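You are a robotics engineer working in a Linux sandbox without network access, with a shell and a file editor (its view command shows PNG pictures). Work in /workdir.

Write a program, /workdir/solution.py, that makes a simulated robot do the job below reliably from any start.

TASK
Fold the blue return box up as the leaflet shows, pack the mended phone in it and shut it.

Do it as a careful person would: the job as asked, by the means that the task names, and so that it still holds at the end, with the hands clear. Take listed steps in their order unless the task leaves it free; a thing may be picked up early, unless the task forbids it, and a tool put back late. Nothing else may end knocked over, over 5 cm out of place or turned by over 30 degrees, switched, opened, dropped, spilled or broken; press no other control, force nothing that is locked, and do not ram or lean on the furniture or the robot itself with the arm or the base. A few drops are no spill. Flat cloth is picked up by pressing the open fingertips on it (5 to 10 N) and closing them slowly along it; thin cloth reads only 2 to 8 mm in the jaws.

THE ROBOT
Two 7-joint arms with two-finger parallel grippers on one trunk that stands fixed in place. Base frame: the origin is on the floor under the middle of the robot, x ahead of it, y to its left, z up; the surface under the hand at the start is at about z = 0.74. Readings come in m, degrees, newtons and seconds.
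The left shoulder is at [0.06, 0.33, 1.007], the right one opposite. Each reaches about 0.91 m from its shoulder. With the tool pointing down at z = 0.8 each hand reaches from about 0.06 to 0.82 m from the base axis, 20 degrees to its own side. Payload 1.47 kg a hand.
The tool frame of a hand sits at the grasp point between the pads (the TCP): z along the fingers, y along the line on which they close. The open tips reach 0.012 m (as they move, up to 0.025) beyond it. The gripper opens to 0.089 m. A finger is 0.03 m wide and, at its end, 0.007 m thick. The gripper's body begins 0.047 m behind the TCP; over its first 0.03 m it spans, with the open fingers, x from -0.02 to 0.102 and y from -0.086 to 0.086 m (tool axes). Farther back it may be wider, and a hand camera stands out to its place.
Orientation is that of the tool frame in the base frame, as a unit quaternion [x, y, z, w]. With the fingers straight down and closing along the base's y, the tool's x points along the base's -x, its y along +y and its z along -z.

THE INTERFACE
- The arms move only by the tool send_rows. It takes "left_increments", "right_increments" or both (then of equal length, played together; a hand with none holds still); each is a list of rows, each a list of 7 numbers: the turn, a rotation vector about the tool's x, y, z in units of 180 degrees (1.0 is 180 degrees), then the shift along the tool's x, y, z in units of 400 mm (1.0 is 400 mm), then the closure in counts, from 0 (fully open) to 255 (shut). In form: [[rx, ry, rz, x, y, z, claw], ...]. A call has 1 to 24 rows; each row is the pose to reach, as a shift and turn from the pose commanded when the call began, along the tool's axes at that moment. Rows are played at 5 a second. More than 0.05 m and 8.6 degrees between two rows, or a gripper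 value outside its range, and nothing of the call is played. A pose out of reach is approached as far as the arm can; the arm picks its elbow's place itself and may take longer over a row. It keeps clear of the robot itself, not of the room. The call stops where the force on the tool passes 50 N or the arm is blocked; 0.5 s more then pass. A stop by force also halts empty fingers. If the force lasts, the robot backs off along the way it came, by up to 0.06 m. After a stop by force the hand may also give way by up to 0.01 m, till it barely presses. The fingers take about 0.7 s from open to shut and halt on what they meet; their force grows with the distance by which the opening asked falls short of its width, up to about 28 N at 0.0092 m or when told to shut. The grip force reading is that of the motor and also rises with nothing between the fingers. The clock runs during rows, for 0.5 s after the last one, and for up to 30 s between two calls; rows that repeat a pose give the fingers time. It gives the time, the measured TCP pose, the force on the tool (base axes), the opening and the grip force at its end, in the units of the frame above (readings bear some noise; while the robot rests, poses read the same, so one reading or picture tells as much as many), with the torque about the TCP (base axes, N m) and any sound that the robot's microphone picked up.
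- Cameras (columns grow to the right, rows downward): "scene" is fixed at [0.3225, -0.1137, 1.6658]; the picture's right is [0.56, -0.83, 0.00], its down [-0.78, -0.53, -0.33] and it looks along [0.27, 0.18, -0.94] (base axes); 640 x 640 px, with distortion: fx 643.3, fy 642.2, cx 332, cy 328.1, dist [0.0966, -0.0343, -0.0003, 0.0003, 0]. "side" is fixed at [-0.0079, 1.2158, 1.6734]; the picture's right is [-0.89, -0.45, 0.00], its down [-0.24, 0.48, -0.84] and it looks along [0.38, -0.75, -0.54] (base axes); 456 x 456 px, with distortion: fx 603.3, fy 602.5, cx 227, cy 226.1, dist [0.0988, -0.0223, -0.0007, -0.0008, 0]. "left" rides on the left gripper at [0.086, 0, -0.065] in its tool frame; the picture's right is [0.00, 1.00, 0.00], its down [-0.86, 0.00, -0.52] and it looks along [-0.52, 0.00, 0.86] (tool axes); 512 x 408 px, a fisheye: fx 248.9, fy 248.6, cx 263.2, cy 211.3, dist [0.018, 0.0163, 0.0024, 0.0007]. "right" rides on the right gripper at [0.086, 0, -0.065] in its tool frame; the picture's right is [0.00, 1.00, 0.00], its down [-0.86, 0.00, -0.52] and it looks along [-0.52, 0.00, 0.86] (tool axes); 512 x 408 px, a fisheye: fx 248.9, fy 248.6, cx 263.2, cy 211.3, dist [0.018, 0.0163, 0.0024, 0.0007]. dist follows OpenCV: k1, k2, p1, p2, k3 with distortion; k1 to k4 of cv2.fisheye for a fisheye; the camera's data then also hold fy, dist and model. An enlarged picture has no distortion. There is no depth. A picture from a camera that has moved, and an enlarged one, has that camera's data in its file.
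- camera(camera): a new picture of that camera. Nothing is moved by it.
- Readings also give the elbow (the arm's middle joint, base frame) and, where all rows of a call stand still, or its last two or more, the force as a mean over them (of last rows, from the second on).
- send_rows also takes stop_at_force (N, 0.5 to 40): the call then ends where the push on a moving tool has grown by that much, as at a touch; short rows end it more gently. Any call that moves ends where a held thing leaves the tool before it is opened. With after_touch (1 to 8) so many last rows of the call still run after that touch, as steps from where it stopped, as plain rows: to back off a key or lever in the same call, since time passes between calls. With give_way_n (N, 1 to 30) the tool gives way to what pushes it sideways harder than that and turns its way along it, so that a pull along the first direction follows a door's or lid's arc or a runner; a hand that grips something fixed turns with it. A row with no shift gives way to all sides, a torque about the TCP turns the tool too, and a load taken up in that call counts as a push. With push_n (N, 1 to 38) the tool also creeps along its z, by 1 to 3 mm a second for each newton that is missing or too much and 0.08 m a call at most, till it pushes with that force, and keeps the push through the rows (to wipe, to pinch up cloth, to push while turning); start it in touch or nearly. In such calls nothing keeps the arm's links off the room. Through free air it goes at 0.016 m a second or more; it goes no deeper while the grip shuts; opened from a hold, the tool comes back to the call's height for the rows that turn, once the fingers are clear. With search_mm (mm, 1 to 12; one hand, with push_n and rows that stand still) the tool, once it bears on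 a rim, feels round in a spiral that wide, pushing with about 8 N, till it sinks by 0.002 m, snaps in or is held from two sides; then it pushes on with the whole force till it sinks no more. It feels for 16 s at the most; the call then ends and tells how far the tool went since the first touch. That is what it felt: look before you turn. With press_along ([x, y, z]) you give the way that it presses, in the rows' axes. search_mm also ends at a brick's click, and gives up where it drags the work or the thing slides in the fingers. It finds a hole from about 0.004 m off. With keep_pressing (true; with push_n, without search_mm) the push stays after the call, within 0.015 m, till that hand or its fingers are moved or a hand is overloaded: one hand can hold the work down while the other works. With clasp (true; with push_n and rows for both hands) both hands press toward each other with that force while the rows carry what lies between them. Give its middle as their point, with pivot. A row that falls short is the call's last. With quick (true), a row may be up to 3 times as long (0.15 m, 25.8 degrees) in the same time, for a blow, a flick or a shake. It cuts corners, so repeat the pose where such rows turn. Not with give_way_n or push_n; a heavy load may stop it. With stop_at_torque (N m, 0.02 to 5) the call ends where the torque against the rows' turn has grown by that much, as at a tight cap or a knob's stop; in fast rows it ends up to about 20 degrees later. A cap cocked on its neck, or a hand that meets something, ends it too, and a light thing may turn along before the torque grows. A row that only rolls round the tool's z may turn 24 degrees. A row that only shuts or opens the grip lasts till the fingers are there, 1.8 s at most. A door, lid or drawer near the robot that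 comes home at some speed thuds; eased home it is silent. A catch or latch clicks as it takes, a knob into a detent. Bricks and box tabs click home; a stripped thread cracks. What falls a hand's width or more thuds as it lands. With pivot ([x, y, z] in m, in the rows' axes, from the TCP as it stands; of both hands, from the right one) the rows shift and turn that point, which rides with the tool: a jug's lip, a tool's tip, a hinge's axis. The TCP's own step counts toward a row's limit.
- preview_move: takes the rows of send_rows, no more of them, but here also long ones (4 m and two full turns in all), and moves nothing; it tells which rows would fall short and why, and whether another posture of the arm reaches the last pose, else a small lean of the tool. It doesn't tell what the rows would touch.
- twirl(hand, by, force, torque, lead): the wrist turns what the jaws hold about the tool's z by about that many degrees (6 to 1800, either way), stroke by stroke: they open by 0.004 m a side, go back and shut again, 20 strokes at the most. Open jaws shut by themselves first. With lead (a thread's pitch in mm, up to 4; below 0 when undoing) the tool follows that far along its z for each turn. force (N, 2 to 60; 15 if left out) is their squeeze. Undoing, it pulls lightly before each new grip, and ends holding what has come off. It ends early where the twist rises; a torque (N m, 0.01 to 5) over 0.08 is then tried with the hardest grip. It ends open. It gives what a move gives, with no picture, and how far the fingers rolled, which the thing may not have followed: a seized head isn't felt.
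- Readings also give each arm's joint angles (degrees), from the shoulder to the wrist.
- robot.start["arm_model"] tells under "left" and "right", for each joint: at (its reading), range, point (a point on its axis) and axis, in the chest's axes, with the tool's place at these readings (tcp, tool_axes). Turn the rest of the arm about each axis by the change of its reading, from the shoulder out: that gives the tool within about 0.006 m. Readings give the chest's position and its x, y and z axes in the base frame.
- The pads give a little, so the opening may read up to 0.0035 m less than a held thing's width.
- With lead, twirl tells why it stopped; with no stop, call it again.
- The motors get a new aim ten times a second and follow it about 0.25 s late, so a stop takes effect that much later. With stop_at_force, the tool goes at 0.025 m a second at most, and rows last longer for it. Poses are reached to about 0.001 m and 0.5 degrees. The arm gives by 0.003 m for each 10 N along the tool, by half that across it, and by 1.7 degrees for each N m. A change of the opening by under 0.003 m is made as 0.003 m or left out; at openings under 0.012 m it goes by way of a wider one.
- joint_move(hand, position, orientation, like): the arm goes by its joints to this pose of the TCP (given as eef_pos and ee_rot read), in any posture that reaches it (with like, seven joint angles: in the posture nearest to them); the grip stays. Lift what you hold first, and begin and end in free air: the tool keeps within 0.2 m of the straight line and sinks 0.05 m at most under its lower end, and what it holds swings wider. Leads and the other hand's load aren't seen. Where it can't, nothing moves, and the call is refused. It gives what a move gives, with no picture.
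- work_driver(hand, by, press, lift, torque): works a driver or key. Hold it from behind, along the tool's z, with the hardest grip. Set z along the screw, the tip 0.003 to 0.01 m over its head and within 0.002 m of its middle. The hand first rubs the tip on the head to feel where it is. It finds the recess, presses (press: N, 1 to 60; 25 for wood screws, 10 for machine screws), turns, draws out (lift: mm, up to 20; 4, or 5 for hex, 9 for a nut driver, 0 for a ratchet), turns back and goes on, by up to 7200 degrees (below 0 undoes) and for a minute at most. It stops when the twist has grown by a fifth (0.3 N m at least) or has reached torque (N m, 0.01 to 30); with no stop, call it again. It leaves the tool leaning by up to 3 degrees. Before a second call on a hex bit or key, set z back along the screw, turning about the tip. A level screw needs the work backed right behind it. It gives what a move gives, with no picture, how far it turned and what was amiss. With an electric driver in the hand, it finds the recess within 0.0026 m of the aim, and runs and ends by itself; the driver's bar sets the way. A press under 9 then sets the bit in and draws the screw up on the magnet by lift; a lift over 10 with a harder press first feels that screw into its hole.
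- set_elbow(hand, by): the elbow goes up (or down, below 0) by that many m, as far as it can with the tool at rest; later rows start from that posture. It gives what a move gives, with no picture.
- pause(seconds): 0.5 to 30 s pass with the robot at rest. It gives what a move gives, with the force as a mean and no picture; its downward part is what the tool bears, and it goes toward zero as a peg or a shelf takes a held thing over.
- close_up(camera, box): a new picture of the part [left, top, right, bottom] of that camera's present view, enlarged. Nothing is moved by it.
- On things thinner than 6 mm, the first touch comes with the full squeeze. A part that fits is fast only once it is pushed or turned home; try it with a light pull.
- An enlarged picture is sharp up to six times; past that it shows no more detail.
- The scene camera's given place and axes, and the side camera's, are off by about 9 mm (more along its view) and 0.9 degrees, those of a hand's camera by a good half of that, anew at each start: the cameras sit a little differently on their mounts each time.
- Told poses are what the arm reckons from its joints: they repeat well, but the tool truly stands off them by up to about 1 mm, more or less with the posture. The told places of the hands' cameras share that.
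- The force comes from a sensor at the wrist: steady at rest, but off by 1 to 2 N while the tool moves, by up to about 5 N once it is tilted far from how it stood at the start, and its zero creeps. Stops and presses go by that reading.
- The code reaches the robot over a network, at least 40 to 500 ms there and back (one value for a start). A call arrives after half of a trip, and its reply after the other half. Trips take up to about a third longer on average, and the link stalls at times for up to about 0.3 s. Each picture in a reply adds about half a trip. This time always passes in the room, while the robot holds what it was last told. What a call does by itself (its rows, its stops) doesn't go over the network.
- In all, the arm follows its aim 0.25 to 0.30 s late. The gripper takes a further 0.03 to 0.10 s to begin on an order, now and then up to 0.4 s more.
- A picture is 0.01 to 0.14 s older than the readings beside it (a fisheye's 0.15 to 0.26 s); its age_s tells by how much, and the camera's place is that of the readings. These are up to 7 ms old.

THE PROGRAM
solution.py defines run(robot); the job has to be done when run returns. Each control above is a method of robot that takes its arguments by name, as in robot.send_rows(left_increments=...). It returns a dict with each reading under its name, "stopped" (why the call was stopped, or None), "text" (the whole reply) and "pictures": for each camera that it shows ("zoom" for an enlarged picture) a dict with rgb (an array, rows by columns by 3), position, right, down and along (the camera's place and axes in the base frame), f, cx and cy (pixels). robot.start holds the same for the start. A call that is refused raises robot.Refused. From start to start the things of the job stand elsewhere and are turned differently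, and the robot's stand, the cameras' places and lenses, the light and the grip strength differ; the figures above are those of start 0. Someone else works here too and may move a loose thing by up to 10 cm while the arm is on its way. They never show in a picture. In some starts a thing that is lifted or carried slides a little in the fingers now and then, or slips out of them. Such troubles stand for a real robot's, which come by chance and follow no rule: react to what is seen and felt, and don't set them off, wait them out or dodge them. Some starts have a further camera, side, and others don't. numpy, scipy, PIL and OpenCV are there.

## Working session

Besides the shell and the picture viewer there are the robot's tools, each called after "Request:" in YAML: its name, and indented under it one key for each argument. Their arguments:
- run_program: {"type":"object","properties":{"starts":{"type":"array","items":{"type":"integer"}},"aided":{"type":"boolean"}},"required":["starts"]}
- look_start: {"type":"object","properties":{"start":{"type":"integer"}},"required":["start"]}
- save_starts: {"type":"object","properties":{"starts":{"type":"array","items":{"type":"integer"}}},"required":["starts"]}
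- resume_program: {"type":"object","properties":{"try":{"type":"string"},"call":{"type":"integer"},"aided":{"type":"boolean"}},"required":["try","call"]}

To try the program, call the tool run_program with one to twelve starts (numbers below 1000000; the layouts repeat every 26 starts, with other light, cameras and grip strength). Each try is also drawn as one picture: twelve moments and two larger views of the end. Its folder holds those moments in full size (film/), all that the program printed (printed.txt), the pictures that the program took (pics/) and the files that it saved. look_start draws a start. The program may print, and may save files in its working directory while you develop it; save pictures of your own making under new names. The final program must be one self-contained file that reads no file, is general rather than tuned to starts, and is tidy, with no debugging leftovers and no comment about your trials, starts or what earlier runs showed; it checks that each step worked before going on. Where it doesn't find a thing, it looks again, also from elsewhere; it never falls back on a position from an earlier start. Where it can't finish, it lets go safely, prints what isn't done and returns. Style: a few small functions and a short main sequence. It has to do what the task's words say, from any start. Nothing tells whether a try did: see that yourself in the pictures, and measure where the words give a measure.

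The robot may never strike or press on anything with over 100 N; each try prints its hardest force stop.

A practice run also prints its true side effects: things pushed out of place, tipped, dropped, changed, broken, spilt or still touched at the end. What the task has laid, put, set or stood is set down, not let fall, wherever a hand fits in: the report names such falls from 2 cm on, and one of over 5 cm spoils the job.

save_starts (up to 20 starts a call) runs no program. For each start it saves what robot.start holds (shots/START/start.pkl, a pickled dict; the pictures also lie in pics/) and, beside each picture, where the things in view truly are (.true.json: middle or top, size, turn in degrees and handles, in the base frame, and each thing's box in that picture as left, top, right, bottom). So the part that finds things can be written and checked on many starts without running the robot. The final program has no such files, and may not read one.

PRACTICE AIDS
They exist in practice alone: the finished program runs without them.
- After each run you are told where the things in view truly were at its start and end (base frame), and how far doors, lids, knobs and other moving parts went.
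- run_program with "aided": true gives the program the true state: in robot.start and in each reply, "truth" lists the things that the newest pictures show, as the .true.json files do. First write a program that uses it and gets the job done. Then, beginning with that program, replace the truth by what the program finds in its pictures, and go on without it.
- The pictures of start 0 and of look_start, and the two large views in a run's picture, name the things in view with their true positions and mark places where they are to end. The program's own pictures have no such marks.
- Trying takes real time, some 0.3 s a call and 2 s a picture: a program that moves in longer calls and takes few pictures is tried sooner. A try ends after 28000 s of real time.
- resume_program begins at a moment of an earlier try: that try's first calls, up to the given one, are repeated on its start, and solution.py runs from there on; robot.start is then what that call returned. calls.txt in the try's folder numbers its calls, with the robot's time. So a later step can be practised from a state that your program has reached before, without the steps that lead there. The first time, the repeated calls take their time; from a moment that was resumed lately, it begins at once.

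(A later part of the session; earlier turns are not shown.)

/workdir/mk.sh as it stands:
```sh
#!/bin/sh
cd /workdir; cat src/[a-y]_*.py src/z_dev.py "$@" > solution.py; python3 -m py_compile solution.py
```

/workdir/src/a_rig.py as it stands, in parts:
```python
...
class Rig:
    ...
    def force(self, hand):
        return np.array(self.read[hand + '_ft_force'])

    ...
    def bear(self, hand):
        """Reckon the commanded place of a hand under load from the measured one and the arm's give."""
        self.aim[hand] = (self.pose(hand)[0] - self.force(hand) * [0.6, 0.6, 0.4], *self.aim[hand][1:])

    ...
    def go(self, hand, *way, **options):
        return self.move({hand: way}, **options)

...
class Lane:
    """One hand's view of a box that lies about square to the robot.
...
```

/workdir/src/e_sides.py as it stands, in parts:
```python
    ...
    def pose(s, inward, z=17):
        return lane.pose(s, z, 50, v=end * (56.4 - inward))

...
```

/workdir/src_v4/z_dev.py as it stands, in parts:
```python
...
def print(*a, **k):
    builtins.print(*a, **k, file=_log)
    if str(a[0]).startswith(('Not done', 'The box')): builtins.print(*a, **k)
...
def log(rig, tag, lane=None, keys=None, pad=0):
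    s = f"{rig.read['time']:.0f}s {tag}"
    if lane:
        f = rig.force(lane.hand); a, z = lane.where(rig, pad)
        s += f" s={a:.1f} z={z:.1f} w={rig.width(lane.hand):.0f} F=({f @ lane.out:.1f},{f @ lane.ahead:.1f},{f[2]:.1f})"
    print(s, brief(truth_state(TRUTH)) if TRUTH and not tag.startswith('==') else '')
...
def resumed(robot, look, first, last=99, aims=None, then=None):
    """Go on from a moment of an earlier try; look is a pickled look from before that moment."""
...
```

Request:
resume_program:
  try: "098_start1015"
  call: 342
  aided: true

```text
start 1015: the program ran to its end; ended at 570 s after 9 calls; force stops 0; side effects: none; picture: runs/100_start1015/film.png
truly, at the start (base frame, m): blue return box middle [0.574, 0.024, 0.741], turned -54.0 degrees; mended phone middle [0.725, -0.212, 0.748], turned -66.0 degrees; blue return box inside top [0.577, 0.026, 0.743], turned -54.0 degrees; blue return box left inner wall middle [0.47, 0.167, 0.741], turned to 0.0 degrees (shut 90.0, open 0.0); blue return box left wall top middle [0.486, 0.145, 0.741], turned to 0.0 degrees (shut 90.0, open 0.0); blue return box left outer wall middle [0.502, 0.123, 0.741], turned to 0.0 degrees (shut 90.0, open 0.0); blue return box left front ear middle [0.44, 0.074, 0.741], turned to -0.0 degrees (shut 90.0, open 0.0); blue return box right front ear middle [0.58, -0.119, 0.741], turned to -0.0 degrees (shut 90.0, open 0.0); blue return box front wall middle [0.509, -0.023, 0.741], turned to 0.0 degrees (shut 90.0, open 0.0); blue return box left back ear middle [0.568, 0.167, 0.741], turned to 0.0 degrees (shut 90.0, open 0.0); blue return box right outer wall middle [0.646, -0.075, 0.741], turned to 0.0 degrees (shut 90.0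, open 0.0); blue return box left lid wing middle [0.643, 0.203, 0.741], turned to 0.0 degrees (shut 90.0, open 0.0); blue return box right wall top middle [0.662, -0.097, 0.741], turned to 0.0 degrees (shut 90.0, open 0.0); blue return box back wall middle [0.639, 0.072, 0.741], turned to -0.0 degrees (shut 90.0, open 0.0); blue return box right inner wall middle [0.678, -0.119, 0.741], turned to 0.0 degrees (shut 90.0, open 0.0); blue return box lid middle [0.703, 0.118, 0.741], turned to -0.0 degrees (shut 90.0, open 0.0)
truly, at the end (base frame, m): blue return box middle [0.54, 0.121, 0.741], turned 90.0 degrees; mended phone middle [0.552, -0.295, 0.748], turned -90.0 degrees; blue return box inside top [0.536, 0.121, 0.743], turned 90.0 degrees; blue return box tuck flap middle [0.421, 0.121, 0.908], turned to -0.7 degrees (shut 90.0, open 0.0); blue return box right lid wing middle [0.442, 0.222, 0.837], turned to -33.0 degrees (shut 90.0, open 0.0); blue return box lid middle [0.452, 0.121, 0.839], turned to -10.8 degrees (shut 90.0, open 0.0); blue return box right back ear middle [0.487, 0.239, 0.766], turned to 22.0 degrees (shut 90.0, open 0.0); blue return box back wall middle [0.479, 0.121, 0.765], turned to 77.4 degrees (shut 90.0, open 0.0); blue return box left lid wing middle [0.451, 0.017, 0.84], turned to 0.6 degrees (shut 90.0, open 0.0); blue return box right outer wall middle [0.54, 0.244, 0.742], turned to 0.1 degrees (shut 90.0, open 0.0); blue return box right wall top middle [0.54, 0.271, 0.742], turned to -0.1 degrees (shut 90.0, open 0.0); blue return box right front ear middle [0.595, 0.241, 0.765], turned to 10.9 degrees (shut 90.0, open 0.0); blue return box right inner wall middle [0.54, 0.298, 0.742], turned to 0.1 degrees (shut 90.0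, open 0.0); blue return box front wall middle [0.6, 0.122, 0.765], turned to 82.3 degrees (shut 90.0, open 0.0); blue return box left inner wall middle [0.541, -0.026, 0.774], turned to 34.0 degrees (shut 90.0, open 0.0); blue return box left back ear middle [0.501, 0.017, 0.769], turned to 66.2 degrees (shut 90.0, open 0.0)
truly, parts that move: blue return box left inner wall turns from 90 (shut) to 0 (open) degrees: 0 at the start, 0 to 62.8 on the way, 34 at the end; blue return box left wall top turns from 90 (shut) to 0 (open) degrees: 0 at the start, 0 to 102.4 on the way, 56.6 at the end; blue return box left outer wall turns from 90 (shut) to 0 (open) degrees: 0 at the start, -9.1 to 91.4 on the way, 4.1 at the end; blue return box left front ear turns from 90 (shut) to 0 (open) degrees: -0 at the start, -25.8 to 139.8 on the way, 72.8 at the end; blue return box right front ear turns from 90 (shut) to 0 (open) degrees: -0 at the start, -25.8 to 10.9 on the way, 10.9 at the end; blue return box front wall turns from 90 (shut) to 0 (open) degrees: 0 at the start, 0 to 145.3 on the way, 82.3 at the end; blue return box left back ear turns from 90 (shut) to 0 (open) degrees: 0 at the start, -6 to 142.6 on the way, 66.2 at the end; blue return box right outer wall turns from 90 (shut) to 0 (open) degrees: 0 at the start, -0.6 to 1.9 on the way, 0.1 at the end
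Not done: the box was lost from sight
```

```bash
cd /workdir; python3 - <<'E'
from PIL import Image
d='runs/098_start1015/film/'
ims=[Image.open(d+n) for n in ('08_592s.png','09_718s.png','10_741s.png','11_786s.png')]
print([i.size for i in ims])
w,h=ims[0].size
W=Image.new('RGB',(2*w,2*h))
for k,i in enumerate(ims): W.paste(i,(k%2*w,k//2*h))
W.save('dev/v.png')
E
```

```text
[(640, 400), (640, 400), (640, 400), (640, 400)]
```

View /workdir/dev/v.png

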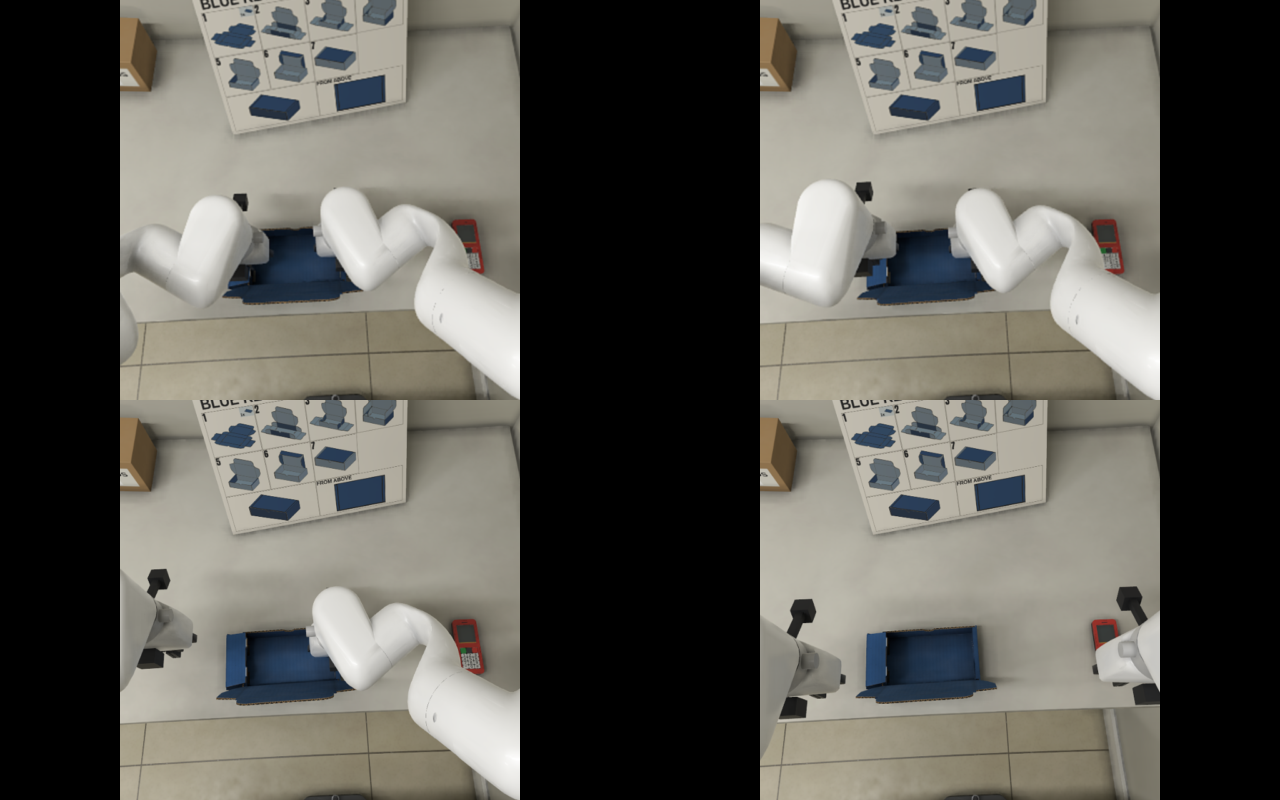

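```bash
cd /workdir; for f in runs/0[6-9]*/log.txt; do n=$(grep -c "locking a side" $f); r=$(grep -c " rising " $f); if [ $r -gt 0 ]; then echo "$(dirname $f | cut -c6-) rolls=$r $(grep "== locking a side" $f | sed 's/.*(\(.\))/\1/' | tr '\n' ' ') pressed=$(grep -c ' pressed ' $f) $(grep 'Not done' $f | cut -c1-50)"; fi; done | awk '{printf "%s | ", $0} NR%2==0 {print ""}'
```

```text
065_start9 rolls=1  pressed=1  | 066_start9 rolls=1  pressed=0  | 
067_start9 rolls=1  pressed=0  | 069_start9 rolls=1  pressed=0  | 
070_start9 rolls=1  pressed=1  | 071_start15 rolls=2  pressed=1  | 
071_start5 rolls=2  pressed=1  | 071_start9 rolls=2  pressed=2  | 
075_start2 rolls=2  pressed=2  | 075_start5 rolls=1  pressed=1  | 
076_start2 rolls=1  pressed=1  | 077_start2 rolls=1  pressed=1  | 
079_start18 rolls=2  pressed=2  | 079_start2 rolls=2  pressed=2  | 
079_start22 rolls=2  pressed=1  | 079_start5 rolls=2  pressed=2  | 
081_start0 rolls=4 3  1   pressed=4  | 081_start13 rolls=2 1  1   pressed=2  | 
081_start7 rolls=2 1  1   pressed=2  | 084_start27 rolls=2 1  1   pressed=2  | 
084_start29 rolls=2 1  1   pressed=1  | 084_start30 rolls=2 1  1   pressed=2  | 
084_start32 rolls=2 1  1   pressed=2  | 084_start35 rolls=2 1  1   pressed=1  | 
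088_start34 rolls=2 2  1   pressed=1  | 088_start36 rolls=2 1  1   pressed=2  | 
088_start37 rolls=2 1  1   pressed=2  | 088_start38 rolls=2 1  1   pressed=1  | 
088_start40 rolls=2 1  1   pressed=1  | 088_start41 rolls=2 1  1   pressed=2 Not done: shutting the box (the flap missed the bo | 
096_start42 rolls=2 1  1   pressed=2  | 096_start43 rolls=2 1  1   pressed=2  | 
096_start45 rolls=2 1  1   pressed=2  | 096_start46 rolls=2 1  1   pressed=2  | 
096_start47 rolls=2 1  1   pressed=2  | 096_start49 rolls=2 1  1   pressed=2  | 
096_start50 rolls=2 1  1   pressed=2  | 096_start51 rolls=2 1  1   pressed=1  | 
099_start1015 rolls=2 1  1   pressed=1  | 099_start1019 rolls=2 1  1   pressed=1  | 
099_start1036 rolls=2 1  1   pressed=1  | 
```

```bash
cd /workdir; cat > dev/rolls.py <<'E'
import sys,glob,re
for pat in sys.argv[1:]:
  for f in sorted(glob.glob(f'/workdir/runs/{pat}*/log.txt')):
    out=None; side=0
    for l in open(f):
        m=re.match(r'\d+s (rising|peak|corner|astride|half|rolled|closing|closed|free|pressed) s=(\S+) z=(\S+) w=(\S+) F=\((\S+),(\S+),(\S+)\)(.*)',l)
        if '== locking' in l: side+=1
        if m:
            t=m.group(1)
            if t=='rising':
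                if out: print(out)
                out=f.split('/')[3].replace('_start','.')+f' {"LR"[min(side,1)]}'
            if out is None: continue
            a=dict(re.findall(r'(\w+)=(-?\d+)',m.group(8))); p='lr'[min(side,1)]
            g=lambda n:a.get(p+n,'0')
            if t in('rising','peak'): continue
            if t=='astride' and ' astride ' in out: continue
            out+=f' {t[:3]}{"s" if t=="closed" else ""}:{g("ow")}/{g("wt")}/{g("iw")}'+(f' w{m.group(4)}' if t=='closed' else '')+(f' F{float(m.group(7)):.0f}' if t in('pressed','half','rolled') else '')
            if t=='corner': out+=f' fw{a.get("fw")} bw{a.get("bw")}'
        elif 'HEARD' in l and out: out+=' '+'*'*l.count('click')
        if '== locking' in l and out: print(out); out=None
    if out: print(out)
E
python3 dev/rolls.py 081 084 088 096 099 | cut -c1-220
```

```text
081.0 L cor:91/98/35 fw87 bw90 ast:91/85/27 hal:91/97/47 F12 rol:91/99/57 F18 clo:91/98/58 clos:91/98/59 w44 fre:52/58/36 pre:37/75/51 F16 ast:42/58/36
081.0 L cor:80/80/34 fw87 bw90 ast:90/85/30 hal:90/94/42 F6 rol:88/98/54 F8 clo:89/97/62 clos:89/96/63 w30 fre:52/58/36 pre:38/73/52 F16 ast:41/58/36
081.0 L cor:88/98/44 fw90 bw90 ast:85/74/46 hal:89/84/48 F1 rol:90/96/53 F2 clo:89/72/101 clos:90/70/110 w9 fre:90/77/102 ** pre:90/84/96 F12
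081.0 R cor:91/99/19 fw89 bw90 ast:85/85/30 hal:87/91/42 F1 rol:88/98/53 F1 clo:89/72/102 clos:90/71/110 w9 fre:90/78/101 ** pre:90/90/91 F17
081.13 L cor:91/99/35 fw87 bw90 ast:85/83/36 hal:88/94/37 F1 rol:89/98/50 F4 clo:89/73/99 clos:90/70/110 w9 fre:90/79/100 ** pre:90/87/92 F14
081.13 R cor:91/101/28 fw89 bw90 ast:89/91/18 hal:88/98/29 F2 rol:88/99/49 F2 clo:89/72/101 clos:90/70/110 w9 fre:90/79/100 ** pre:91/94/87 F16
081.7 L cor:91/88/10 fw84 bw90 ast:90/94/16 hal:90/99/29 F3 rol:90/99/50 F2 clo:89/72/101 clos:90/71/109 w9 fre:90/79/100 ** pre:90/87/92 F14
081.7 R cor:90/99/33 fw88 bw90 ast:86/86/28 hal:89/98/31 F2 rol:90/99/48 F3 clo:89/72/102 clos:90/71/110 w9 fre:90/79/100 ** pre:90/92/89 F13
084.27 L cor:88/99/35 fw87 bw89 ast:76/75/43 hal:88/92/39 F1 rol:89/98/50 F3 clo:89/71/103 clos:90/71/109 w9 fre:90/78/100 ** pre:90/91/90 F15
084.27 R cor:90/99/28 fw89 bw89 ast:81/89/23 hal:88/98/31 F2 rol:88/99/50 F4 clo:89/72/101 clos:90/71/110 w9 fre:90/79/100 ** pre:90/94/87 F15
084.29 L cor:91/100/32 fw86 bw90 ast:81/82/37 hal:90/95/32 F3 rol:90/99/46 F5 clo:90/71/103 clos:90/70/110 w9 fre:90/79/100 ** pre:89/83/96 F3
084.29 R cor:91/99/20 fw89 bw90 ast:75/81/34 hal:87/90/43 F1 rol:88/98/53 F2 clo:90/80/99 ** clos:90/81/99 w10 fre:90/81/98
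084.30 L cor:91/90/9 fw86 bw90 ast:90/92/16 hal:90/98/29 F3 rol:90/99/50 F2 clo:89/72/102 clos:90/70/110 w9 fre:90/78/101 ** pre:90/84/96 F13
084.30 R cor:91/99/9 fw89 bw90 ast:90/94/15 hal:90/100/29 F2 rol:90/99/50 F2 clo:89/72/102 clos:90/70/110 w9 fre:90/79/100 ** pre:90/94/87 F17
084.32 L cor:91/94/24 fw85 bw89 ast:79/80/36 hal:88/98/35 F2 rol:89/98/50 F4 clo:89/72/101 clos:90/70/110 w9 fre:90/78/101 ** pre:90/88/92 F14
084.32 R cor:91/99/27 fw89 bw90 ast:78/89/22 hal:88/99/32 F2 rol:88/99/50 F3 clo:89/72/101 clos:90/70/110 w9 fre:90/79/100 ** pre:90/94/87 F18
084.35 L cor:91/92/28 fw84 bw90 ast:84/84/34 hal:86/88/44 F2 rol:88/98/52 F2 clo:90/71/105 clos:90/71/109 w9 fre:90/78/101 ** pre:90/89/92 F14
084.35 R cor:91/99/33 fw89 bw90 ast:71/80/35 hal:88/96/33 F1 rol:90/99/49 F3 ** clo:90/81/98 clos:90/81/99 w9 fre:90/81/98
088.34 L cor:90/98/32 fw86 bw89 ast:78/80/36 hal:89/98/35 F2 rol:89/99/50 F3 clo:90/80/99 ** clos:90/81/100 w9 fre:90/81/98
088.34 R cor:91/101/28 fw89 bw90 ast:80/88/24 hal:89/98/30 F2 rol:90/99/50 F2 clo:89/71/104 clos:90/71/109 w9 fre:90/80/100 ** pre:90/94/87 F15
088.36 L cor:91/99/32 fw87 bw90 ast:77/77/41 hal:89/92/36 F1 rol:90/99/49 F4 clo:90/71/104 clos:90/70/110 w9 fre:90/78/101 ** pre:90/90/91 F14
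088.36 R cor:91/99/26 fw89 bw89 ast:79/89/22 hal:88/98/34 F2 rol:88/99/52 F3 clo:90/70/107 clos:90/71/109 w9 fre:90/79/100 ** pre:90/94/87 F17
088.37 L cor:91/99/34 fw87 bw90 ast:77/79/38 hal:89/95/34 F1 rol:90/99/46 F4 clo:89/71/104 clos:90/70/110 w9 fre:90/78/101 ** pre:90/88/93 F14
088.37 R cor:91/99/11 fw89 bw89 ast:90/95/13 hal:90/99/30 F2 rol:90/99/52 F1 clo:89/72/101 clos:90/70/110 w9 fre:90/79/100 ** pre:90/94/87 F19
088.38 L cor:90/100/30 fw86 bw90 ast:80/86/27 hal:90/99/31 F7 rol:90/99/50 F4 clo:89/71/103 clos:90/70/110 w9 fre:90/79/100 ** pre:89/85/94 F5
088.38 R cor:91/99/18 fw88 bw89 ast:75/83/31 hal:88/96/42 F2 rol:88/98/54 F2 clo:90/78/101 clos:90/79/101 w9 ** fre:90/80/98
088.40 L cor:91/91/12 fw84 bw89 ast:90/95/17 hal:89/98/28 F2 rol:90/99/49 F3 clo:90/71/107 clos:90/70/110 w9 fre:90/78/101 ** pre:90/83/96 F12
088.40 R cor:91/101/26 fw89 bw89 ast:81/89/23 hal:89/99/32 F3 rol:89/99/49 F4 ** clo:90/80/98 clos:90/81/99 w9 fre:90/81/98
088.41 L cor:91/100/27 fw87 bw90 ast:84/90/24 hal:89/99/32 F4 rol:90/98/49 F3 clo:89/74/98 clos:90/71/109 w9 fre:90/80/99 ** pre:90/87/92 F13
088.41 R cor:91/100/23 fw89 bw90 ast:90/95/16 hal:90/99/28 F3 rol:90/99/49 F3 clo:89/74/98 clos:90/71/110 w9 fre:90/79/100 ** pre:90/88/92 F14
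096.42 L cor:91/98/33 fw87 bw90 ast:75/74/43 hal:88/92/38 F1 rol:90/99/48 F4 clo:89/71/103 clos:90/70/110 w9 fre:90/79/100 ** pre:90/92/89 F14
096.42 R cor:91/99/9 fw89 bw90 ast:90/94/14 hal:89/99/30 F3 rol:89/99/51 F2 clo:89/71/104 clos:90/70/110 w10 fre:90/78/100 ** pre:90/91/90 F15
096.43 L cor:91/96/36 fw84 bw90 ast:77/76/41 hal:89/92/38 F2 rol:90/99/48 F3 clo:89/72/102 clos:90/70/110 w9 fre:90/78/101 ** pre:90/89/91 F13
096.43 R cor:91/99/11 fw88 bw89 ast:80/91/18 hal:88/99/34 F4 rol:88/98/52 F1 clo:89/72/101 clos:90/70/110 w9 fre:90/79/100 ** pre:90/94/87 F16
096.45 L cor:91/100/31 fw87 bw90 ast:77/82/32 hal:90/98/30 F2 rol:90/99/49 F4 clo:89/73/100 clos:90/71/109 w9 fre:90/79/100 ** pre:90/90/90 F13
096.45 R cor:91/99/12 fw88 bw90 ast:90/92/18 hal:88/99/32 F3 rol:88/99/54 F2 clo:89/72/102 clos:90/71/109 w9 fre:90/79/100 ** pre:90/92/89 F18
096.46 L cor:91/98/35 fw87 bw90 ast:78/76/42 hal:89/90/39 F2 rol:90/98/48 F4 clo:89/73/100 clos:90/72/108 w9 fre:90/79/100 ** pre:90/87/92 F14
096.46 R cor:91/100/24 fw88 bw88 ast:90/96/14 hal:90/99/27 F4 rol:90/99/48 F4 clo:89/73/100 clos:90/70/110 w9 fre:90/79/100 ** pre:90/90/91 F14
096.47 L cor:88/98/34 fw85 bw90 ast:76/80/36 hal:88/96/34 F1 rol:89/98/50 F3 clo:90/71/104 clos:90/70/110 w9 fre:90/78/100 ** pre:90/90/91 F13
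096.47 R cor:90/99/34 fw88 bw90 ast:74/81/34 hal:88/97/34 F1 rol:88/99/51 F3 clo:90/71/106 clos:90/71/109 w9 fre:90/78/101 ** pre:90/92/88 F16
096.49 L cor:91/98/35 fw86 bw89 ast:77/75/44 hal:90/90/39 F2 rol:90/98/48 F4 clo:89/72/101 clos:90/70/110 w9 fre:90/76/103 ** pre:90/87/94 F14
096.49 R cor:90/99/37 fw89 bw89 ast:78/81/35 hal:88/94/38 F0 rol:88/99/52 F2 clo:89/71/103 clos:90/70/110 w9 fre:90/79/100 ** pre:90/94/87 F18
096.50 L cor:91/99/32 fw87 bw90 ast:77/78/38 hal:88/95/35 F1 rol:89/98/50 F3 clo:89/72/101 clos:90/71/109 w9 fre:90/79/100 ** pre:90/90/91 F14
096.50 R cor:91/99/10 fw89 bw90 ast:81/92/17 hal:88/99/33 F4 rol:88/98/52 F2 clo:89/72/101 clos:90/70/110 w9 fre:90/79/100 ** pre:90/94/87 F17
096.51 L cor:91/91/18 fw85 bw90 ast:86/88/29 hal:88/95/37 F1 rol:88/98/52 F2 clo:90/79/100 ** clos:90/80/100 w9 fre:90/81/98
096.51 R cor:91/101/27 fw88 bw90 ast:82/90/23 hal:89/99/29 F2 rol:90/99/47 F4 clo:89/72/102 clos:90/70/110 w9 fre:90/78/100 ** pre:90/94/87 F16
099.1015 L cor:91/100/33 fw87 bw90 ast:76/74/43 hal:90/91/37 F1 rol:90/99/48 F4 clo:90/70/108 clos:90/72/108 w9 fre:90/78/101 ** pre:90/82/97 F2
099.1015 R cor:91/99/10 fw88 bw90 ast:90/94/16 hal:90/99/30 F3 rol:90/99/52 F2 clo:90/70/110 ** clos:90/81/100 w9 fre:90/81/98
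099.1019 L cor:91/94/41 fw84 bw90 ast:79/75/42 hal:88/89/41 F2 rol:89/98/50 F2 clo:90/79/100 clos:90/79/101 w9 fre:90/80/99 ** pre:90/88/91 F14
099.1019 R cor:91/100/23 fw88 bw90 ast:90/93/14 hal:90/99/29 F3 rol:90/99/50 F2 ** clo:90/81/98 clos:90/82/99 w9 fre:90/82/97
099.1036 L cor:90/98/34 fw84 bw90 ast:75/77/40 hal:88/93/37 F2 rol:90/99/49 F2 clo:90/71/107 clos:90/71/109 w9 fre:90/78/101 ** pre:90/87/92 F14
099.1036 R cor:90/99/32 fw89 bw88 ast:77/86/27 hal:88/98/32 F2 rol:88/99/51 F4 ** clo:90/80/98 clos:90/82/99 w10 fre:90/82/97
```

```bash
cd /workdir; awk '/== turning the box/{p=1} p{print} /== locking/{exit}' runs/081_start0/log.txt | cut -c1-200; ls runs/081_start0/*.pkl | wc -l
```

```text
299s == turning the box (1) 
308s astride s=82.2 z=18.8 w=50 F=(0.3,0.1,-0.1) [521,62,90] fw=90 bw=75 l=-21 lfe=-27 rfe=-27
313s clamped s=81.2 z=17.3 w=3 F=(0.8,-1.9,5.9) [522,63,90] fw=90 bw=90 l=-21 lfe=-27 rfe=-27
316s LOOK32 0.57 [524,64,90] fw=89 bw=90 l=-21 lfe=-26 rfe=-27 | err (1.8,1.3,-0.3) 
324s ear s=69.8 z=17.2 w=0 F=(1.5,-2.0,-2.1) [523,64,90] fw=88 bw=90 l=-21 lfe=144 rfe=-27
333s off s=160.2 z=65.3 w=0 F=(0.6,-1.7,-2.3) [523,63,90] fw=88 bw=90 l=-21 lfe=83 rfe=-27
339s ear s=70.4 z=16.8 w=0 F=(1.2,-1.2,-2.6) [524,64,90] fw=88 bw=90 l=-21 lfe=83 lbe=146 rfe=-27
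348s off s=160.3 z=64.8 w=0 F=(0.5,-1.8,-2.4) [523,64,90] fw=88 bw=90 l=-21 lfe=83 lbe=84 rfe=-27
350s LOOK33 0.71 [524,65,90] fw=87 bw=90 l=-21 lfe=80 lbe=83 rfe=-27 | err (1.4,0.6,-0.2) 
356s table -1.0 s=209.6 z=0.8 w=46 F=(0.4,-2.2,3.7) [523,63,90] fw=88 bw=90 l=-21 lfe=83 lbe=84 rfe=-26
358s edge 199.0 s=201.0 z=0.7 w=46 F=(2.4,-0.5,3.9) [523,63,90] fw=88 bw=90 l=-21 lfe=83 lbe=84 rfe=-26
359s edge 196.3 s=199.7 z=0.8 w=46 F=(4.6,-1.6,4.8) [523,63,90] fw=88 bw=90 l=-21 lfe=83 lbe=84 rfe=-26
361s edge 195.0 s=199.5 z=0.7 w=46 F=(5.4,-1.0,4.8) [523,63,90] fw=88 bw=90 l=-21 lfe=83 lbe=84 rfe=-26
362s edge 194.2 s=199.3 z=0.8 w=46 F=(6.0,-2.0,5.5) [523,64,90] fw=88 bw=90 l=-21 lfe=83 lbe=84 rfe=-26
366s lifted s=132.3 z=70.1 w=46 F=(2.4,-1.0,-0.5) [524,66,90] fw=88 bw=90 l=-21 lfe=83 lbe=84 low=32 lwt=24 liw=48 rfe=-26
370s LOOK34 0.74 [525,65,90] fw=87 bw=91 l=-22 lfe=80 lbe=83 low=10 lwt=9 liw=21 rfe=-26 | err (1.0,0.9,-0.2) 
376s rising s=97.3 z=62.1 w=0 F=(1.5,-0.2,0.9) [524,64,90] fw=87 bw=90 l=-21 lfe=89 lbe=89 low=86 lwt=17 liw=32 rfe=-26
379s peak s=88.7 z=52.0 w=0 F=(7.3,-5.7,14.1) [524,65,90] fw=87 bw=90 l=-21 lfe=91 lbe=91 low=91 lwt=88 liw=23 rfe=-26
382s corner s=78.8 z=43.1 w=0 F=(3.0,-2.2,19.8) [524,65,90] fw=87 bw=90 l=-21 lfe=90 lbe=90 low=91 lwt=98 liw=35 rfe=-26
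386s astride s=66.8 z=41.7 w=45 F=(5.6,-0.9,9.6) [521,63,89] fw=87 bw=90 l=-21 lfe=90 lbe=90 low=91 lwt=85 liw=27 rfe=-26
388s half s=65.5 z=28.2 w=50 F=(13.7,-0.3,11.9) [524,69,90] fw=86 bw=90 l=-21 lfe=94 lbe=96 low=91 lwt=97 liw=47 rfe=-26
390s rolled s=66.1 z=20.1 w=44 F=(7.8,-1.6,18.5) [524,70,90] fw=87 bw=90 l=-21 lfe=93 lbe=94 low=91 lwt=99 liw=57 rfe=-26
406s closing s=90.7 z=19.5 w=44 F=(-1.5,2.4,11.5) [524,67,90] fw=87 bw=90 l=-21 lfe=92 lbe=92 low=91 lwt=98 liw=58 rfe=-26
412s closed s=91.4 z=19.4 w=44 F=(-1.3,1.6,10.4) [524,66,90] fw=87 bw=90 l=-21 lfe=92 lbe=92 low=91 lwt=98 liw=59 rfe=-26
  STOP stopped in row 3 (right hand): the held thing left the too
418s free s=95.2 z=69.6 w=36 F=(0.1,-0.5,-0.3) [522,62,90] fw=87 bw=90 l=-21 lfe=84 lbe=87 low=52 lwt=58 liw=36 rfe=-26
421s pressed s=88.9 z=51.9 w=0 F=(2.7,-4.2,16.4) [523,64,90] fw=87 bw=90 l=-21 lfe=92 lbe=88 low=37 lwt=75 liw=51 rfe=-26
  STOP stopped in row 1 (right hand): the held thing left the too
  STOP stopped in row 3 (right hand): the held thing left the too
435s LOOK35 0.41 [525,61,89] fw=87 bw=87 l=-22 lfe=92 lbe=91 low=44 lwt=41 liw=57 rfe=-27 | err (1.9,0.0,0.5) bw=87/78 lfe=92/83 lbe=91/84 lwt=41/58 liw=57/36
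446s astride s=81.9 z=18.5 w=50 F=(0.4,0.1,-0.2) [523,61,88] fw=87 bw=78 l=-21 lfe=83 lbe=84 low=42 lwt=58 liw=36 rfe=-26
450s clamped s=81.9 z=17.5 w=3 F=(0.7,-1.1,4.8) [525,62,88] fw=87 bw=90 l=-21 lfe=83 lbe=86 low=42 lwt=58 liw=36 rfe=-26
454s LOOK36 0.63 [527,63,88] fw=87 bw=91 l=-22 lfe=92 lbe=91 low=41 lwt=39 liw=55 rfe=-27 | err (1.7,1.5,0.4) lfe=92/83 lbe=91/86 lwt=39/58 liw=55/36
462s rising s=97.0 z=58.3 w=0 F=(0.6,-1.4,-0.8) [526,62,88] fw=87 bw=90 l=-21 lfe=86 lbe=88 low=66 lwt=63 liw=36 rfe=-26
464s peak s=85.8 z=51.8 w=0 F=(5.8,-7.2,18.6) [527,63,89] fw=87 bw=90 l=-21 lfe=107 lbe=88 low=73 lwt=82 liw=32 rfe=-26
467s corner s=78.1 z=47.0 w=0 F=(2.0,0.7,19.0) [527,63,89] fw=87 bw=90 l=-21 lfe=118 lbe=89 low=80 lwt=80 liw=34 rfe=-26
472s astride s=64.1 z=39.4 w=44 F=(0.9,2.0,4.2) [524,61,88] fw=87 bw=90 l=-21 lfe=90 lbe=90 low=90 lwt=85 liw=30 rfe=-26
474s half s=59.3 z=24.0 w=47 F=(1.8,0.4,5.6) [526,63,88] fw=91 bw=90 l=-21 lfe=90 lbe=90 low=90 lwt=94 liw=42 rfe=-26
476s rolled s=63.8 z=12.3 w=39 F=(-3.2,-0.8,7.5) [526,62,88] fw=91 bw=90 l=-21 lfe=89 lbe=89 low=88 lwt=98 liw=54 rfe=-26
  STOP stopped in row 5 (right hand): the held thing left the too
485s closing s=90.8 z=11.1 w=30 F=(-6.5,-2.3,0.5) [524,55,88] fw=91 bw=90 l=-21 lfe=89 lbe=89 low=89 lwt=97 liw=62 rfe=-26
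491s closed s=91.1 z=11.4 w=30 F=(-6.6,-2.2,0.1) [524,55,88] fw=91 bw=90 l=-21 lfe=89 lbe=89 low=89 lwt=96 liw=63 rfe=-26
520s free s=96.5 z=69.8 w=36 F=(-0.1,-0.4,-0.1) [525,59,88] fw=91 bw=90 l=-21 lfe=87 lbe=86 low=52 lwt=58 liw=36 rfe=-26
  STOP stopped in row 7 (right hand): the held thing left the too
524s pressed s=89.0 z=50.9 w=0 F=(2.0,-5.6,16.2) [525,58,88] fw=91 bw=90 l=-21 lfe=87 lbe=88 low=38 lwt=73 liw=52 rfe=-26
536s LOOK37 0.40 [527,56,87] fw=89 bw=91 l=-20 lfe=91 lbe=90 low=42 lwt=43 liw=60 rfe=-27 | err (2.2,-0.8,0.2) bw=91/78 lfe=91/85 lbe=90/84 lwt=43/58 liw=60/36
546s astride s=82.1 z=18.0 w=50 F=(0.4,-0.2,-0.3) [525,57,87] fw=90 bw=78 l=-21 lfe=85 lbe=84 low=41 lwt=58 liw=36 rfe=-26
551s clamped s=81.3 z=17.6 w=3 F=(1.6,-2.7,8.4) [526,58,87] fw=90 bw=90 l=-21 lfe=85 lbe=85 low=41 lwt=58 liw=36 rfe=-26
554s LOOK38 0.65 [528,59,87] fw=90 bw=91 l=-22 lfe=90 lbe=90 low=40 lwt=39 liw=56 rfe=-26 | err (1.5,1.1,0.0) lfe=90/85 lwt=39/58 liw=56/36
561s rising s=98.7 z=57.3 w=0 F=(1.1,-1.4,-0.2) [527,58,87] fw=90 bw=90 l=-21 lfe=88 lbe=88 low=76 lwt=58 liw=36 rfe=-26
564s peak s=85.9 z=51.9 w=0 F=(3.0,-7.0,20.5) [527,58,87] fw=90 bw=90 l=-21 lfe=94 lbe=89 low=84 lwt=87 liw=31 rfe=-26
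567s corner s=82.4 z=43.3 w=0 F=(3.9,-1.3,19.6) [527,58,87] fw=90 bw=90 l=-21 lfe=90 lbe=90 low=88 lwt=98 liw=44 rfe=-26
571s astride s=65.9 z=36.9 w=41 F=(0.6,0.0,1.0) [526,56,86] fw=90 bw=90 l=-21 lfe=89 lbe=89 low=85 lwt=74 liw=46 rfe=-26
573s half s=60.7 z=22.4 w=42 F=(-0.1,-0.0,0.7) [527,57,87] fw=89 bw=90 l=-21 lfe=89 lbe=89 low=89 lwt=84 liw=48 rfe=-26
574s rolled s=69.3 z=9.6 w=35 F=(0.0,0.0,1.9) [527,57,87] fw=89 bw=90 l=-21 lfe=90 lbe=90 low=90 lwt=96 liw=53 rfe=-26
577s closing s=94.9 z=9.3 w=14 F=(-2.0,-0.9,-1.6) [527,57,87] fw=89 bw=90 l=-21 lfe=90 lbe=90 low=89 lwt=72 liw=101 rfe=-26
583s closed s=96.1 z=9.4 w=9 F=(2.2,0.0,-1.8) [527,58,87] fw=89 bw=90 l=-21 lfe=90 lbe=90 low=90 lwt=70 liw=110 rfe=-26
587s free s=94.5 z=71.2 w=36 F=(0.2,-0.7,-0.5) [527,58,87] fw=89 bw=90 l=-21 lfe=90 lbe=90 low=90 lwt=77 liw=102 rfe=-26
  HEARD 'click, click'
589s pressed s=89.2 z=50.1 w=0 F=(2.1,-5.2,12.3) [527,58,87] fw=89 bw=90 l=-21 lfe=90 lbe=90 low=90 lwt=84 liw=96 rfe=-26
602s LOOK39 0.65 [529,59,87] fw=89 bw=90 l=-21 lfe=90 lbe=90 low=85 lwt=83 liw=90 rfe=-28 | err (2.3,1.0,0.1) liw=90/95
602s == locking a side wall (3) 
57
```

```bash
cd /workdir; grep -n "" runs/099_start1015/calls.txt | awk '$2>=515 && $2<=524' ; cat > dev/x1.py <<'E'

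def run(robot):
    def then(rig, eyes):
        rig.aim['right'] = (*rig.pose('right'), 0); rig.bear('right')
        box = eyes.box()
        lane = Lane(box, 'left', -12); hand = 'left'
        def tip(*points):
            return [lane.pose(s, z, lean, width, -1) for s, z, lean, width in points]
        rig.go(hand, lane.pose(225, 100, 35), lane.pose(225, 30, 35), lane.pose(210, 18, 35), step=25)
        way = ((187, 9), (178, 22), (156, 39), (130, 55), (113, 61), (98, 68), (80, 70))
        rig.go(hand, *[lane.pose(s, z, 35) for s, z in way], step=12)
        log(rig, 'rising', lane, K, -1)
        rig.go(hand, *tip((74, 62, 15, 20), (68, 55, -6, 52), (62, 42, 0, 57)), step=4, gape=5)
        log(rig, 'astride', lane, K, -1)
        rig.go(hand, *tip((58, 33, 0, 53), (60, 22, 0, 44)), step=5)
        log(rig, 'half', lane, K, -1)
        rig.go(hand, *tip((65, 14, 0, 39), (69, 9, 0, 35)), step=5)
        log(rig, 'rolled', lane, K, -1)
        rig.go(hand, *tip((77, 8, 0, 28), (83, 8, 0, 21), (89, 12, 0, 12)), step=4, gape=4)
        log(rig, 'closing', lane, K)
        rig.go(hand, *[lane.pose(95, 14)] * 3, step=3)
        log(rig, 'closed', lane, K)
        for z in (11, 8, 5, 2, -1, -4):
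            rig.go(hand, *[lane.pose(95, z)] * 2, step=3)
            log(rig, f'down {z}', lane, K)
            if rig.force(hand)[2] > 32: break
        rig.go(hand, lane.pose(95, 11, 0, 36), gape=6)
        rig.go(hand, lane.pose(95, 70, 0, 36), step=20)
        log(rig, 'free', lane, K)
    resumed(robot, '/workdir/runs/099_start1015/look040.pkl', 99, aims={'left': 0, 'right': 0}, then=then)
E
./mk.sh dev/x1.py
```

```text
336:336 515.9 s send_rows
337:337 518.4 s send_rows
338:338 519.5 s pause
339:339 519.6 s camera
340:340 519.9 s camera
341:341 520.0 s camera
342:342 522.1 s send_rows
```

Request:
resume_program:
  try: "099_start1015"
  call: 338
  aided: true

```text
start 1015: the program ran to its end; ended at 543 s after 9 calls; force stops 1, the hardest at 53 N; side effects: none; picture: runs/101_start1015/film.png
truly, at the start (base frame, m): blue return box middle [0.574, 0.024, 0.741], turned -54.0 degrees; mended phone middle [0.725, -0.212, 0.748], turned -66.0 degrees; blue return box inside top [0.577, 0.026, 0.743], turned -54.0 degrees; blue return box left inner wall middle [0.47, 0.167, 0.741], turned to 0.0 degrees (shut 90.0, open 0.0); blue return box left wall top middle [0.486, 0.145, 0.741], turned to 0.0 degrees (shut 90.0, open 0.0); blue return box left outer wall middle [0.502, 0.123, 0.741], turned to 0.0 degrees (shut 90.0, open 0.0); blue return box left front ear middle [0.44, 0.074, 0.741], turned to -0.0 degrees (shut 90.0, open 0.0); blue return box right front ear middle [0.58, -0.119, 0.741], turned to -0.0 degrees (shut 90.0, open 0.0); blue return box front wall middle [0.509, -0.023, 0.741], turned to 0.0 degrees (shut 90.0, open 0.0); blue return box left back ear middle [0.568, 0.167, 0.741], turned to 0.0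 degrees (shut 90.0, open 0.0); blue return box right outer wall middle [0.646, -0.075, 0.741], turned to 0.0 degrees (shut 90.0, open 0.0); blue return box left lid wing middle [0.643, 0.203, 0.741], turned to 0.0 degrees (shut 90.0, open 0.0); blue return box right wall top middle [0.662, -0.097, 0.741], turned to 0.0 degrees (shut 90.0, open 0.0); blue return box back wall middle [0.639, 0.072, 0.741], turned to -0.0 degrees (shut 90.0, open 0.0); blue return box right inner wall middle [0.678, -0.119, 0.741], turned to 0.0 degrees (shut 90.0, open 0.0); blue return box lid middle [0.703, 0.118, 0.741], turned to -0.0 degrees (shut 90.0, open 0.0)
truly, at the end (base frame, m): blue return box middle [0.506, 0.047, 0.741], turned 111.0 degrees; mended phone middle [0.549, -0.295, 0.748], turned -89.0 degrees; blue return box inside top [0.502, 0.045, 0.743], turned 111.0 degrees; blue return box left lid wing middle [0.445, -0.088, 0.833], turned to 0.5 degrees (shut 90.0, open 0.0); blue return box right lid wing middle [0.37, 0.106, 0.833], turned to 0.2 degrees (shut 90.0, open 0.0); blue return box right front ear middle [0.528, 0.18, 0.764], turned to -29.4 degrees (shut 90.0, open 0.0); blue return box right inner wall middle [0.442, 0.211, 0.743], turned to -0.0 degrees (shut 90.0, open 0.0); blue return box right back ear middle [0.404, 0.135, 0.763], turned to 1.2 degrees (shut 90.0, open 0.0); blue return box right wall top middle [0.452, 0.186, 0.742], turned to 0.6 degrees (shut 90.0, open 0.0); blue return box tuck flap middle [0.366, -0.007, 0.891], turned to 0.4 degrees (shut 90.0, open 0.0); blue return box right outer wall middle [0.461, 0.161, 0.742], turned to 0.6 degrees (shut 90.0, open 0.0); blue return box lid middle [0.409, 0.009, 0.831], turned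 to -20.6 degrees (shut 90.0, open 0.0); blue return box left back ear middle [0.504, -0.071, 0.769], turned to 55.2 degrees (shut 90.0, open 0.0); blue return box left inner wall middle [0.566, -0.109, 0.762], turned to 52.0 degrees (shut 90.0, open 0.0); blue return box front wall middle [0.558, 0.067, 0.765], turned to 90.0 degrees (shut 90.0, open 0.0); blue return box left wall top middle [0.559, -0.093, 0.742], turned to 2.4 degrees (shut 90.0, open 0.0)
truly, parts that move: blue return box left inner wall turns from 90 (shut) to 0 (open) degrees: 0 at the start, 0 to 52.3 on the way, 52 at the end; blue return box left wall top turns from 90 (shut) to 0 (open) degrees: 0 at the start, 0 to 2.4 on the way, 2.4 at the end; blue return box left outer wall turns from 90 (shut) to 0 (open) degrees: 0 at the start, -0.1 to 0.5 on the way, 0.5 at the end; blue return box left front ear turns from 90 (shut) to 0 (open) degrees: -0 at the start, -57.7 to 145 on the way, 84.1 at the end; blue return box right front ear turns from 90 (shut) to 0 (open) degrees: -0 at the start, -57.7 to 0.1 on the way, -29.4 at the end; blue return box front wall turns from 90 (shut) to 0 (open) degrees: 0 at the start, 0 to 154.2 on the way, 90 at the end; blue return box left back ear turns from 90 (shut) to 0 (open) degrees: 0 at the start, -0.3 to 99.4 on the way, 55.2 at the end; blue return box right outer wall turns from 90 (shut) to 0 (open) degrees: 0 at the start, 0 to 1.9 on the way, 0.6 at the end
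Not done: the box was lost from sight
```

```bash
cd /workdir; cat runs/101*/log.txt | cut -c1-200
```

```text
Not done: the box was lost from sight
```

```bash
cd /workdir; grep -n "LOOK\|==" runs/096_start43/log.txt | cut -c1-150 | sed -n 1,40p; awk '$2>=330 && $2<=480 && /pause|joint/' runs/096_start43/calls.txt | tr '\n' '|'
```

```text
1:58s == CALIB11 [549,88,-10]  | err (0.6,0.6,0.6)  lay [556.7 131.9]
8:85s == moving the phone out of the way (1) 
9:86s LOOK15 0.75 [550,88,-10]  | err (1.7,0.9,0.5) 
10:90s LOOK16 0.76 [550,88,-10]  | err (1.5,0.8,0.5) 
11:94s LOOK17 0.65 [549,87,-10]  | err (0.5,0.4,0.6) 
13:108s LOOK18 0.73 [508,16,-9]  | err (0.0,0.1,0.1) 
14:110s LOOK19 0.65 [508,16,-9]  | err (0.1,-0.2,0.0) 
16:120s LOOK20 0.67 [505,11,-3]  | err (0.6,-0.4,-0.2) 
17:127s LOOK21 0.73 [505,11,-3]  | err (1.2,-0.2,-0.2) 
18:127s == sliding the blank into place (1) 
24:152s LOOK22 0.70 [505,11,-3] tilt=10 bw=11 | err (-0.4,-0.1,-0.2) 
27:168s LOOK23 0.64 [502,14,-3] tilt=5 fw=66 bw=14 | err (0.4,-0.3,0.0) 
33:201s LOOK24 0.69 [500,19,-4] tilt=14 fw=87 bw=14 lfe=-14 rfe=-15 | err (1.4,-0.5,0.4) 
34:201s == raising the front wall (1) 
36:213s LOOK25 0.68 [500,19,-3] fw=87 bw=13 lfe=-14 rfe=-14 | err (0.2,0.1,0.5) 
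39:223s LOOK26 0.45 [500,20,-3] fw=85 bw=77 l=12 lfe=-14 rfe=-14 | err (-0.5,1.4,0.6) 
45:262s LOOK27 0.68 [500,18,-4] fw=86 bw=79 l=-23 lfe=-14 rfe=-14 | err (1.0,1.2,0.4) 
46:262s == raising the back wall (1) 
48:286s LOOK28 0.63 [503,63,90] fw=88 bw=75 l=-22 lfe=-13 rfe=-14 | err (2.1,0.5,0.3) 
49:286s == turning the box (1) 
52:302s LOOK29 0.71 [504,66,90] fw=88 bw=90 l=-21 lfe=-13 rfe=-13 | err (0.9,2.4,0.3) 
57:337s LOOK30 0.69 [504,65,90] fw=83 bw=91 l=-23 lfe=86 lbe=84 rfe=-13 | err (0.2,0.5,0.4) 
64:356s LOOK31 0.75 [505,66,91] fw=84 bw=91 l=-23 lfe=86 lbe=84 low=10 lwt=8 liw=22 rfe=-13 | err (0.5,0.4,0.5) 
76:398s LOOK32 0.61 [506,65,91] fw=90 bw=89 l=-21 lfe=86 lbe=86 low=89 lwt=94 liw=89 rfe=-14 | err (3.4,-0.1,0.8) 
77:398s == locking a side wall (1) 
79:410s LOOK33 0.57 [503,66,91] fw=87 bw=91 l=-23 lfe=86 lbe=86 low=90 lwt=94 liw=89 rfe=-13 | err (-0.6,-0.3,-0.4) 
84:443s LOOK34 0.66 [502,67,91] fw=88 bw=92 l=-23 lfe=86 lbe=86 low=89 lwt=94 liw=89 rfe=75 rbe=80 | err (-0.8,0.7,-0.1) rfe=75/84
91:462s LOOK35 0.64 [503,65,91] fw=88 bw=92 l=-24 lfe=86 lbe=86 low=90 lwt=94 liw=89 rfe=75 rbe=81 row=9 rwt=11 riw=17 | err (0.2,0.1,-0.1) rfe=75/84 
104:505s LOOK36 0.68 [506,65,91] fw=91 bw=90 l=-22 lfe=86 lbe=85 low=89 lwt=94 liw=89 rfe=85 rbe=85 row=88 rwt=88 riw=88 | err (2.9,0.1,0.2) lwt=94/88
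105:505s == locking a side wall (1) 
110:550s LOOK37 0.70 [507,65,91] fw=92 bw=91 l=-24 lfe=86 lbe=86 low=89 lwt=94 liw=89 rfe=85 rbe=85 row=88 rwt=88 riw=87 rlw=86 | err (3.0,0.4,0.4) lw
111:550s == folding a wing of the lid (1) 
116:595s LOOK38 0.67 [510,67,92] fw=92 bw=92 l=-26 lfe=86 lbe=86 low=89 lwt=94 liw=89 llw=90 rfe=85 rbe=85 row=88 rwt=88 riw=87 rlw=86 | err (2.8,0.5,
117:595s == folding a wing of the lid (1) 
122:641s LOOK39 0.70 [511,67,92] fw=92 bw=90 l=-39 tf=53 lfe=86 lbe=85 low=89 lwt=94 liw=89 llw=88 rfe=85 rbe=85 row=88 rwt=88 riw=87 rlw=87 | err (2.
123:641s == bending the flap (1) 
125:664s LOOK40 0.64 [505,4,0] fw=89 bw=92 l=-40 tf=51 lfe=86 lbe=86 low=88 lwt=94 liw=89 llw=88 rfe=85 rbe=85 row=90 rwt=88 riw=87 rlw=89 | err (1.6,
126:664s == turning the box back (1) 
128:667s LOOK42 0.63 [505,5,0] fw=89 bw=92 l=-40 tf=51 lfe=86 lbe=86 low=88 lwt=94 liw=89 llw=88 rfe=85 rbe=85 row=90 rwt=88 riw=87 rlw=89 | err (1.7,
132:683s LOOK45 0.64 [505,3,0] fw=90 bw=91 l=-39 tf=52 lfe=86 lbe=86 low=86 lwt=94 liw=89 llw=90 rfe=85 rbe=85 row=90 rwt=88 riw=87 rlw=89 | err (1.7,
227 332.2 s pause|229 336.7 s pause|242 355.7 s pause|264 398.1 s pause|268 399.8 s joint_move|269 401.0 s joint_move|274 409.8 s pause|280 422.9 s pause|284 438.1 s pause|286 442.7 s pause|299 461.5 s pause|
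```

```bash
cd /workdir; sed -i "s/rig.aim\['right'\] = (\*rig.pose('right'), 0); rig.bear('right')/hand = 'right'; rig.aim['left'] = (*rig.pose('left'), 0); rig.bear('left')/; s/lane = Lane(box, 'left', -12); hand = 'left'/lane = Lane(box, hand, -12)/; s#099_start1015/look040#096_start43/look031#" dev/x1.py; ./mk.sh dev/x1.py; tail -32 solution.py | head -8
```

```text
    except Trouble as t:
        withdraw(rig); print('Not done:', t)

def run(robot):
    def then(rig, eyes):
        hand = 'right'; rig.aim['left'] = (*rig.pose('left'), 0); rig.bear('left')
        box = eyes.box()
        lane = Lane(box, hand, -12)
```

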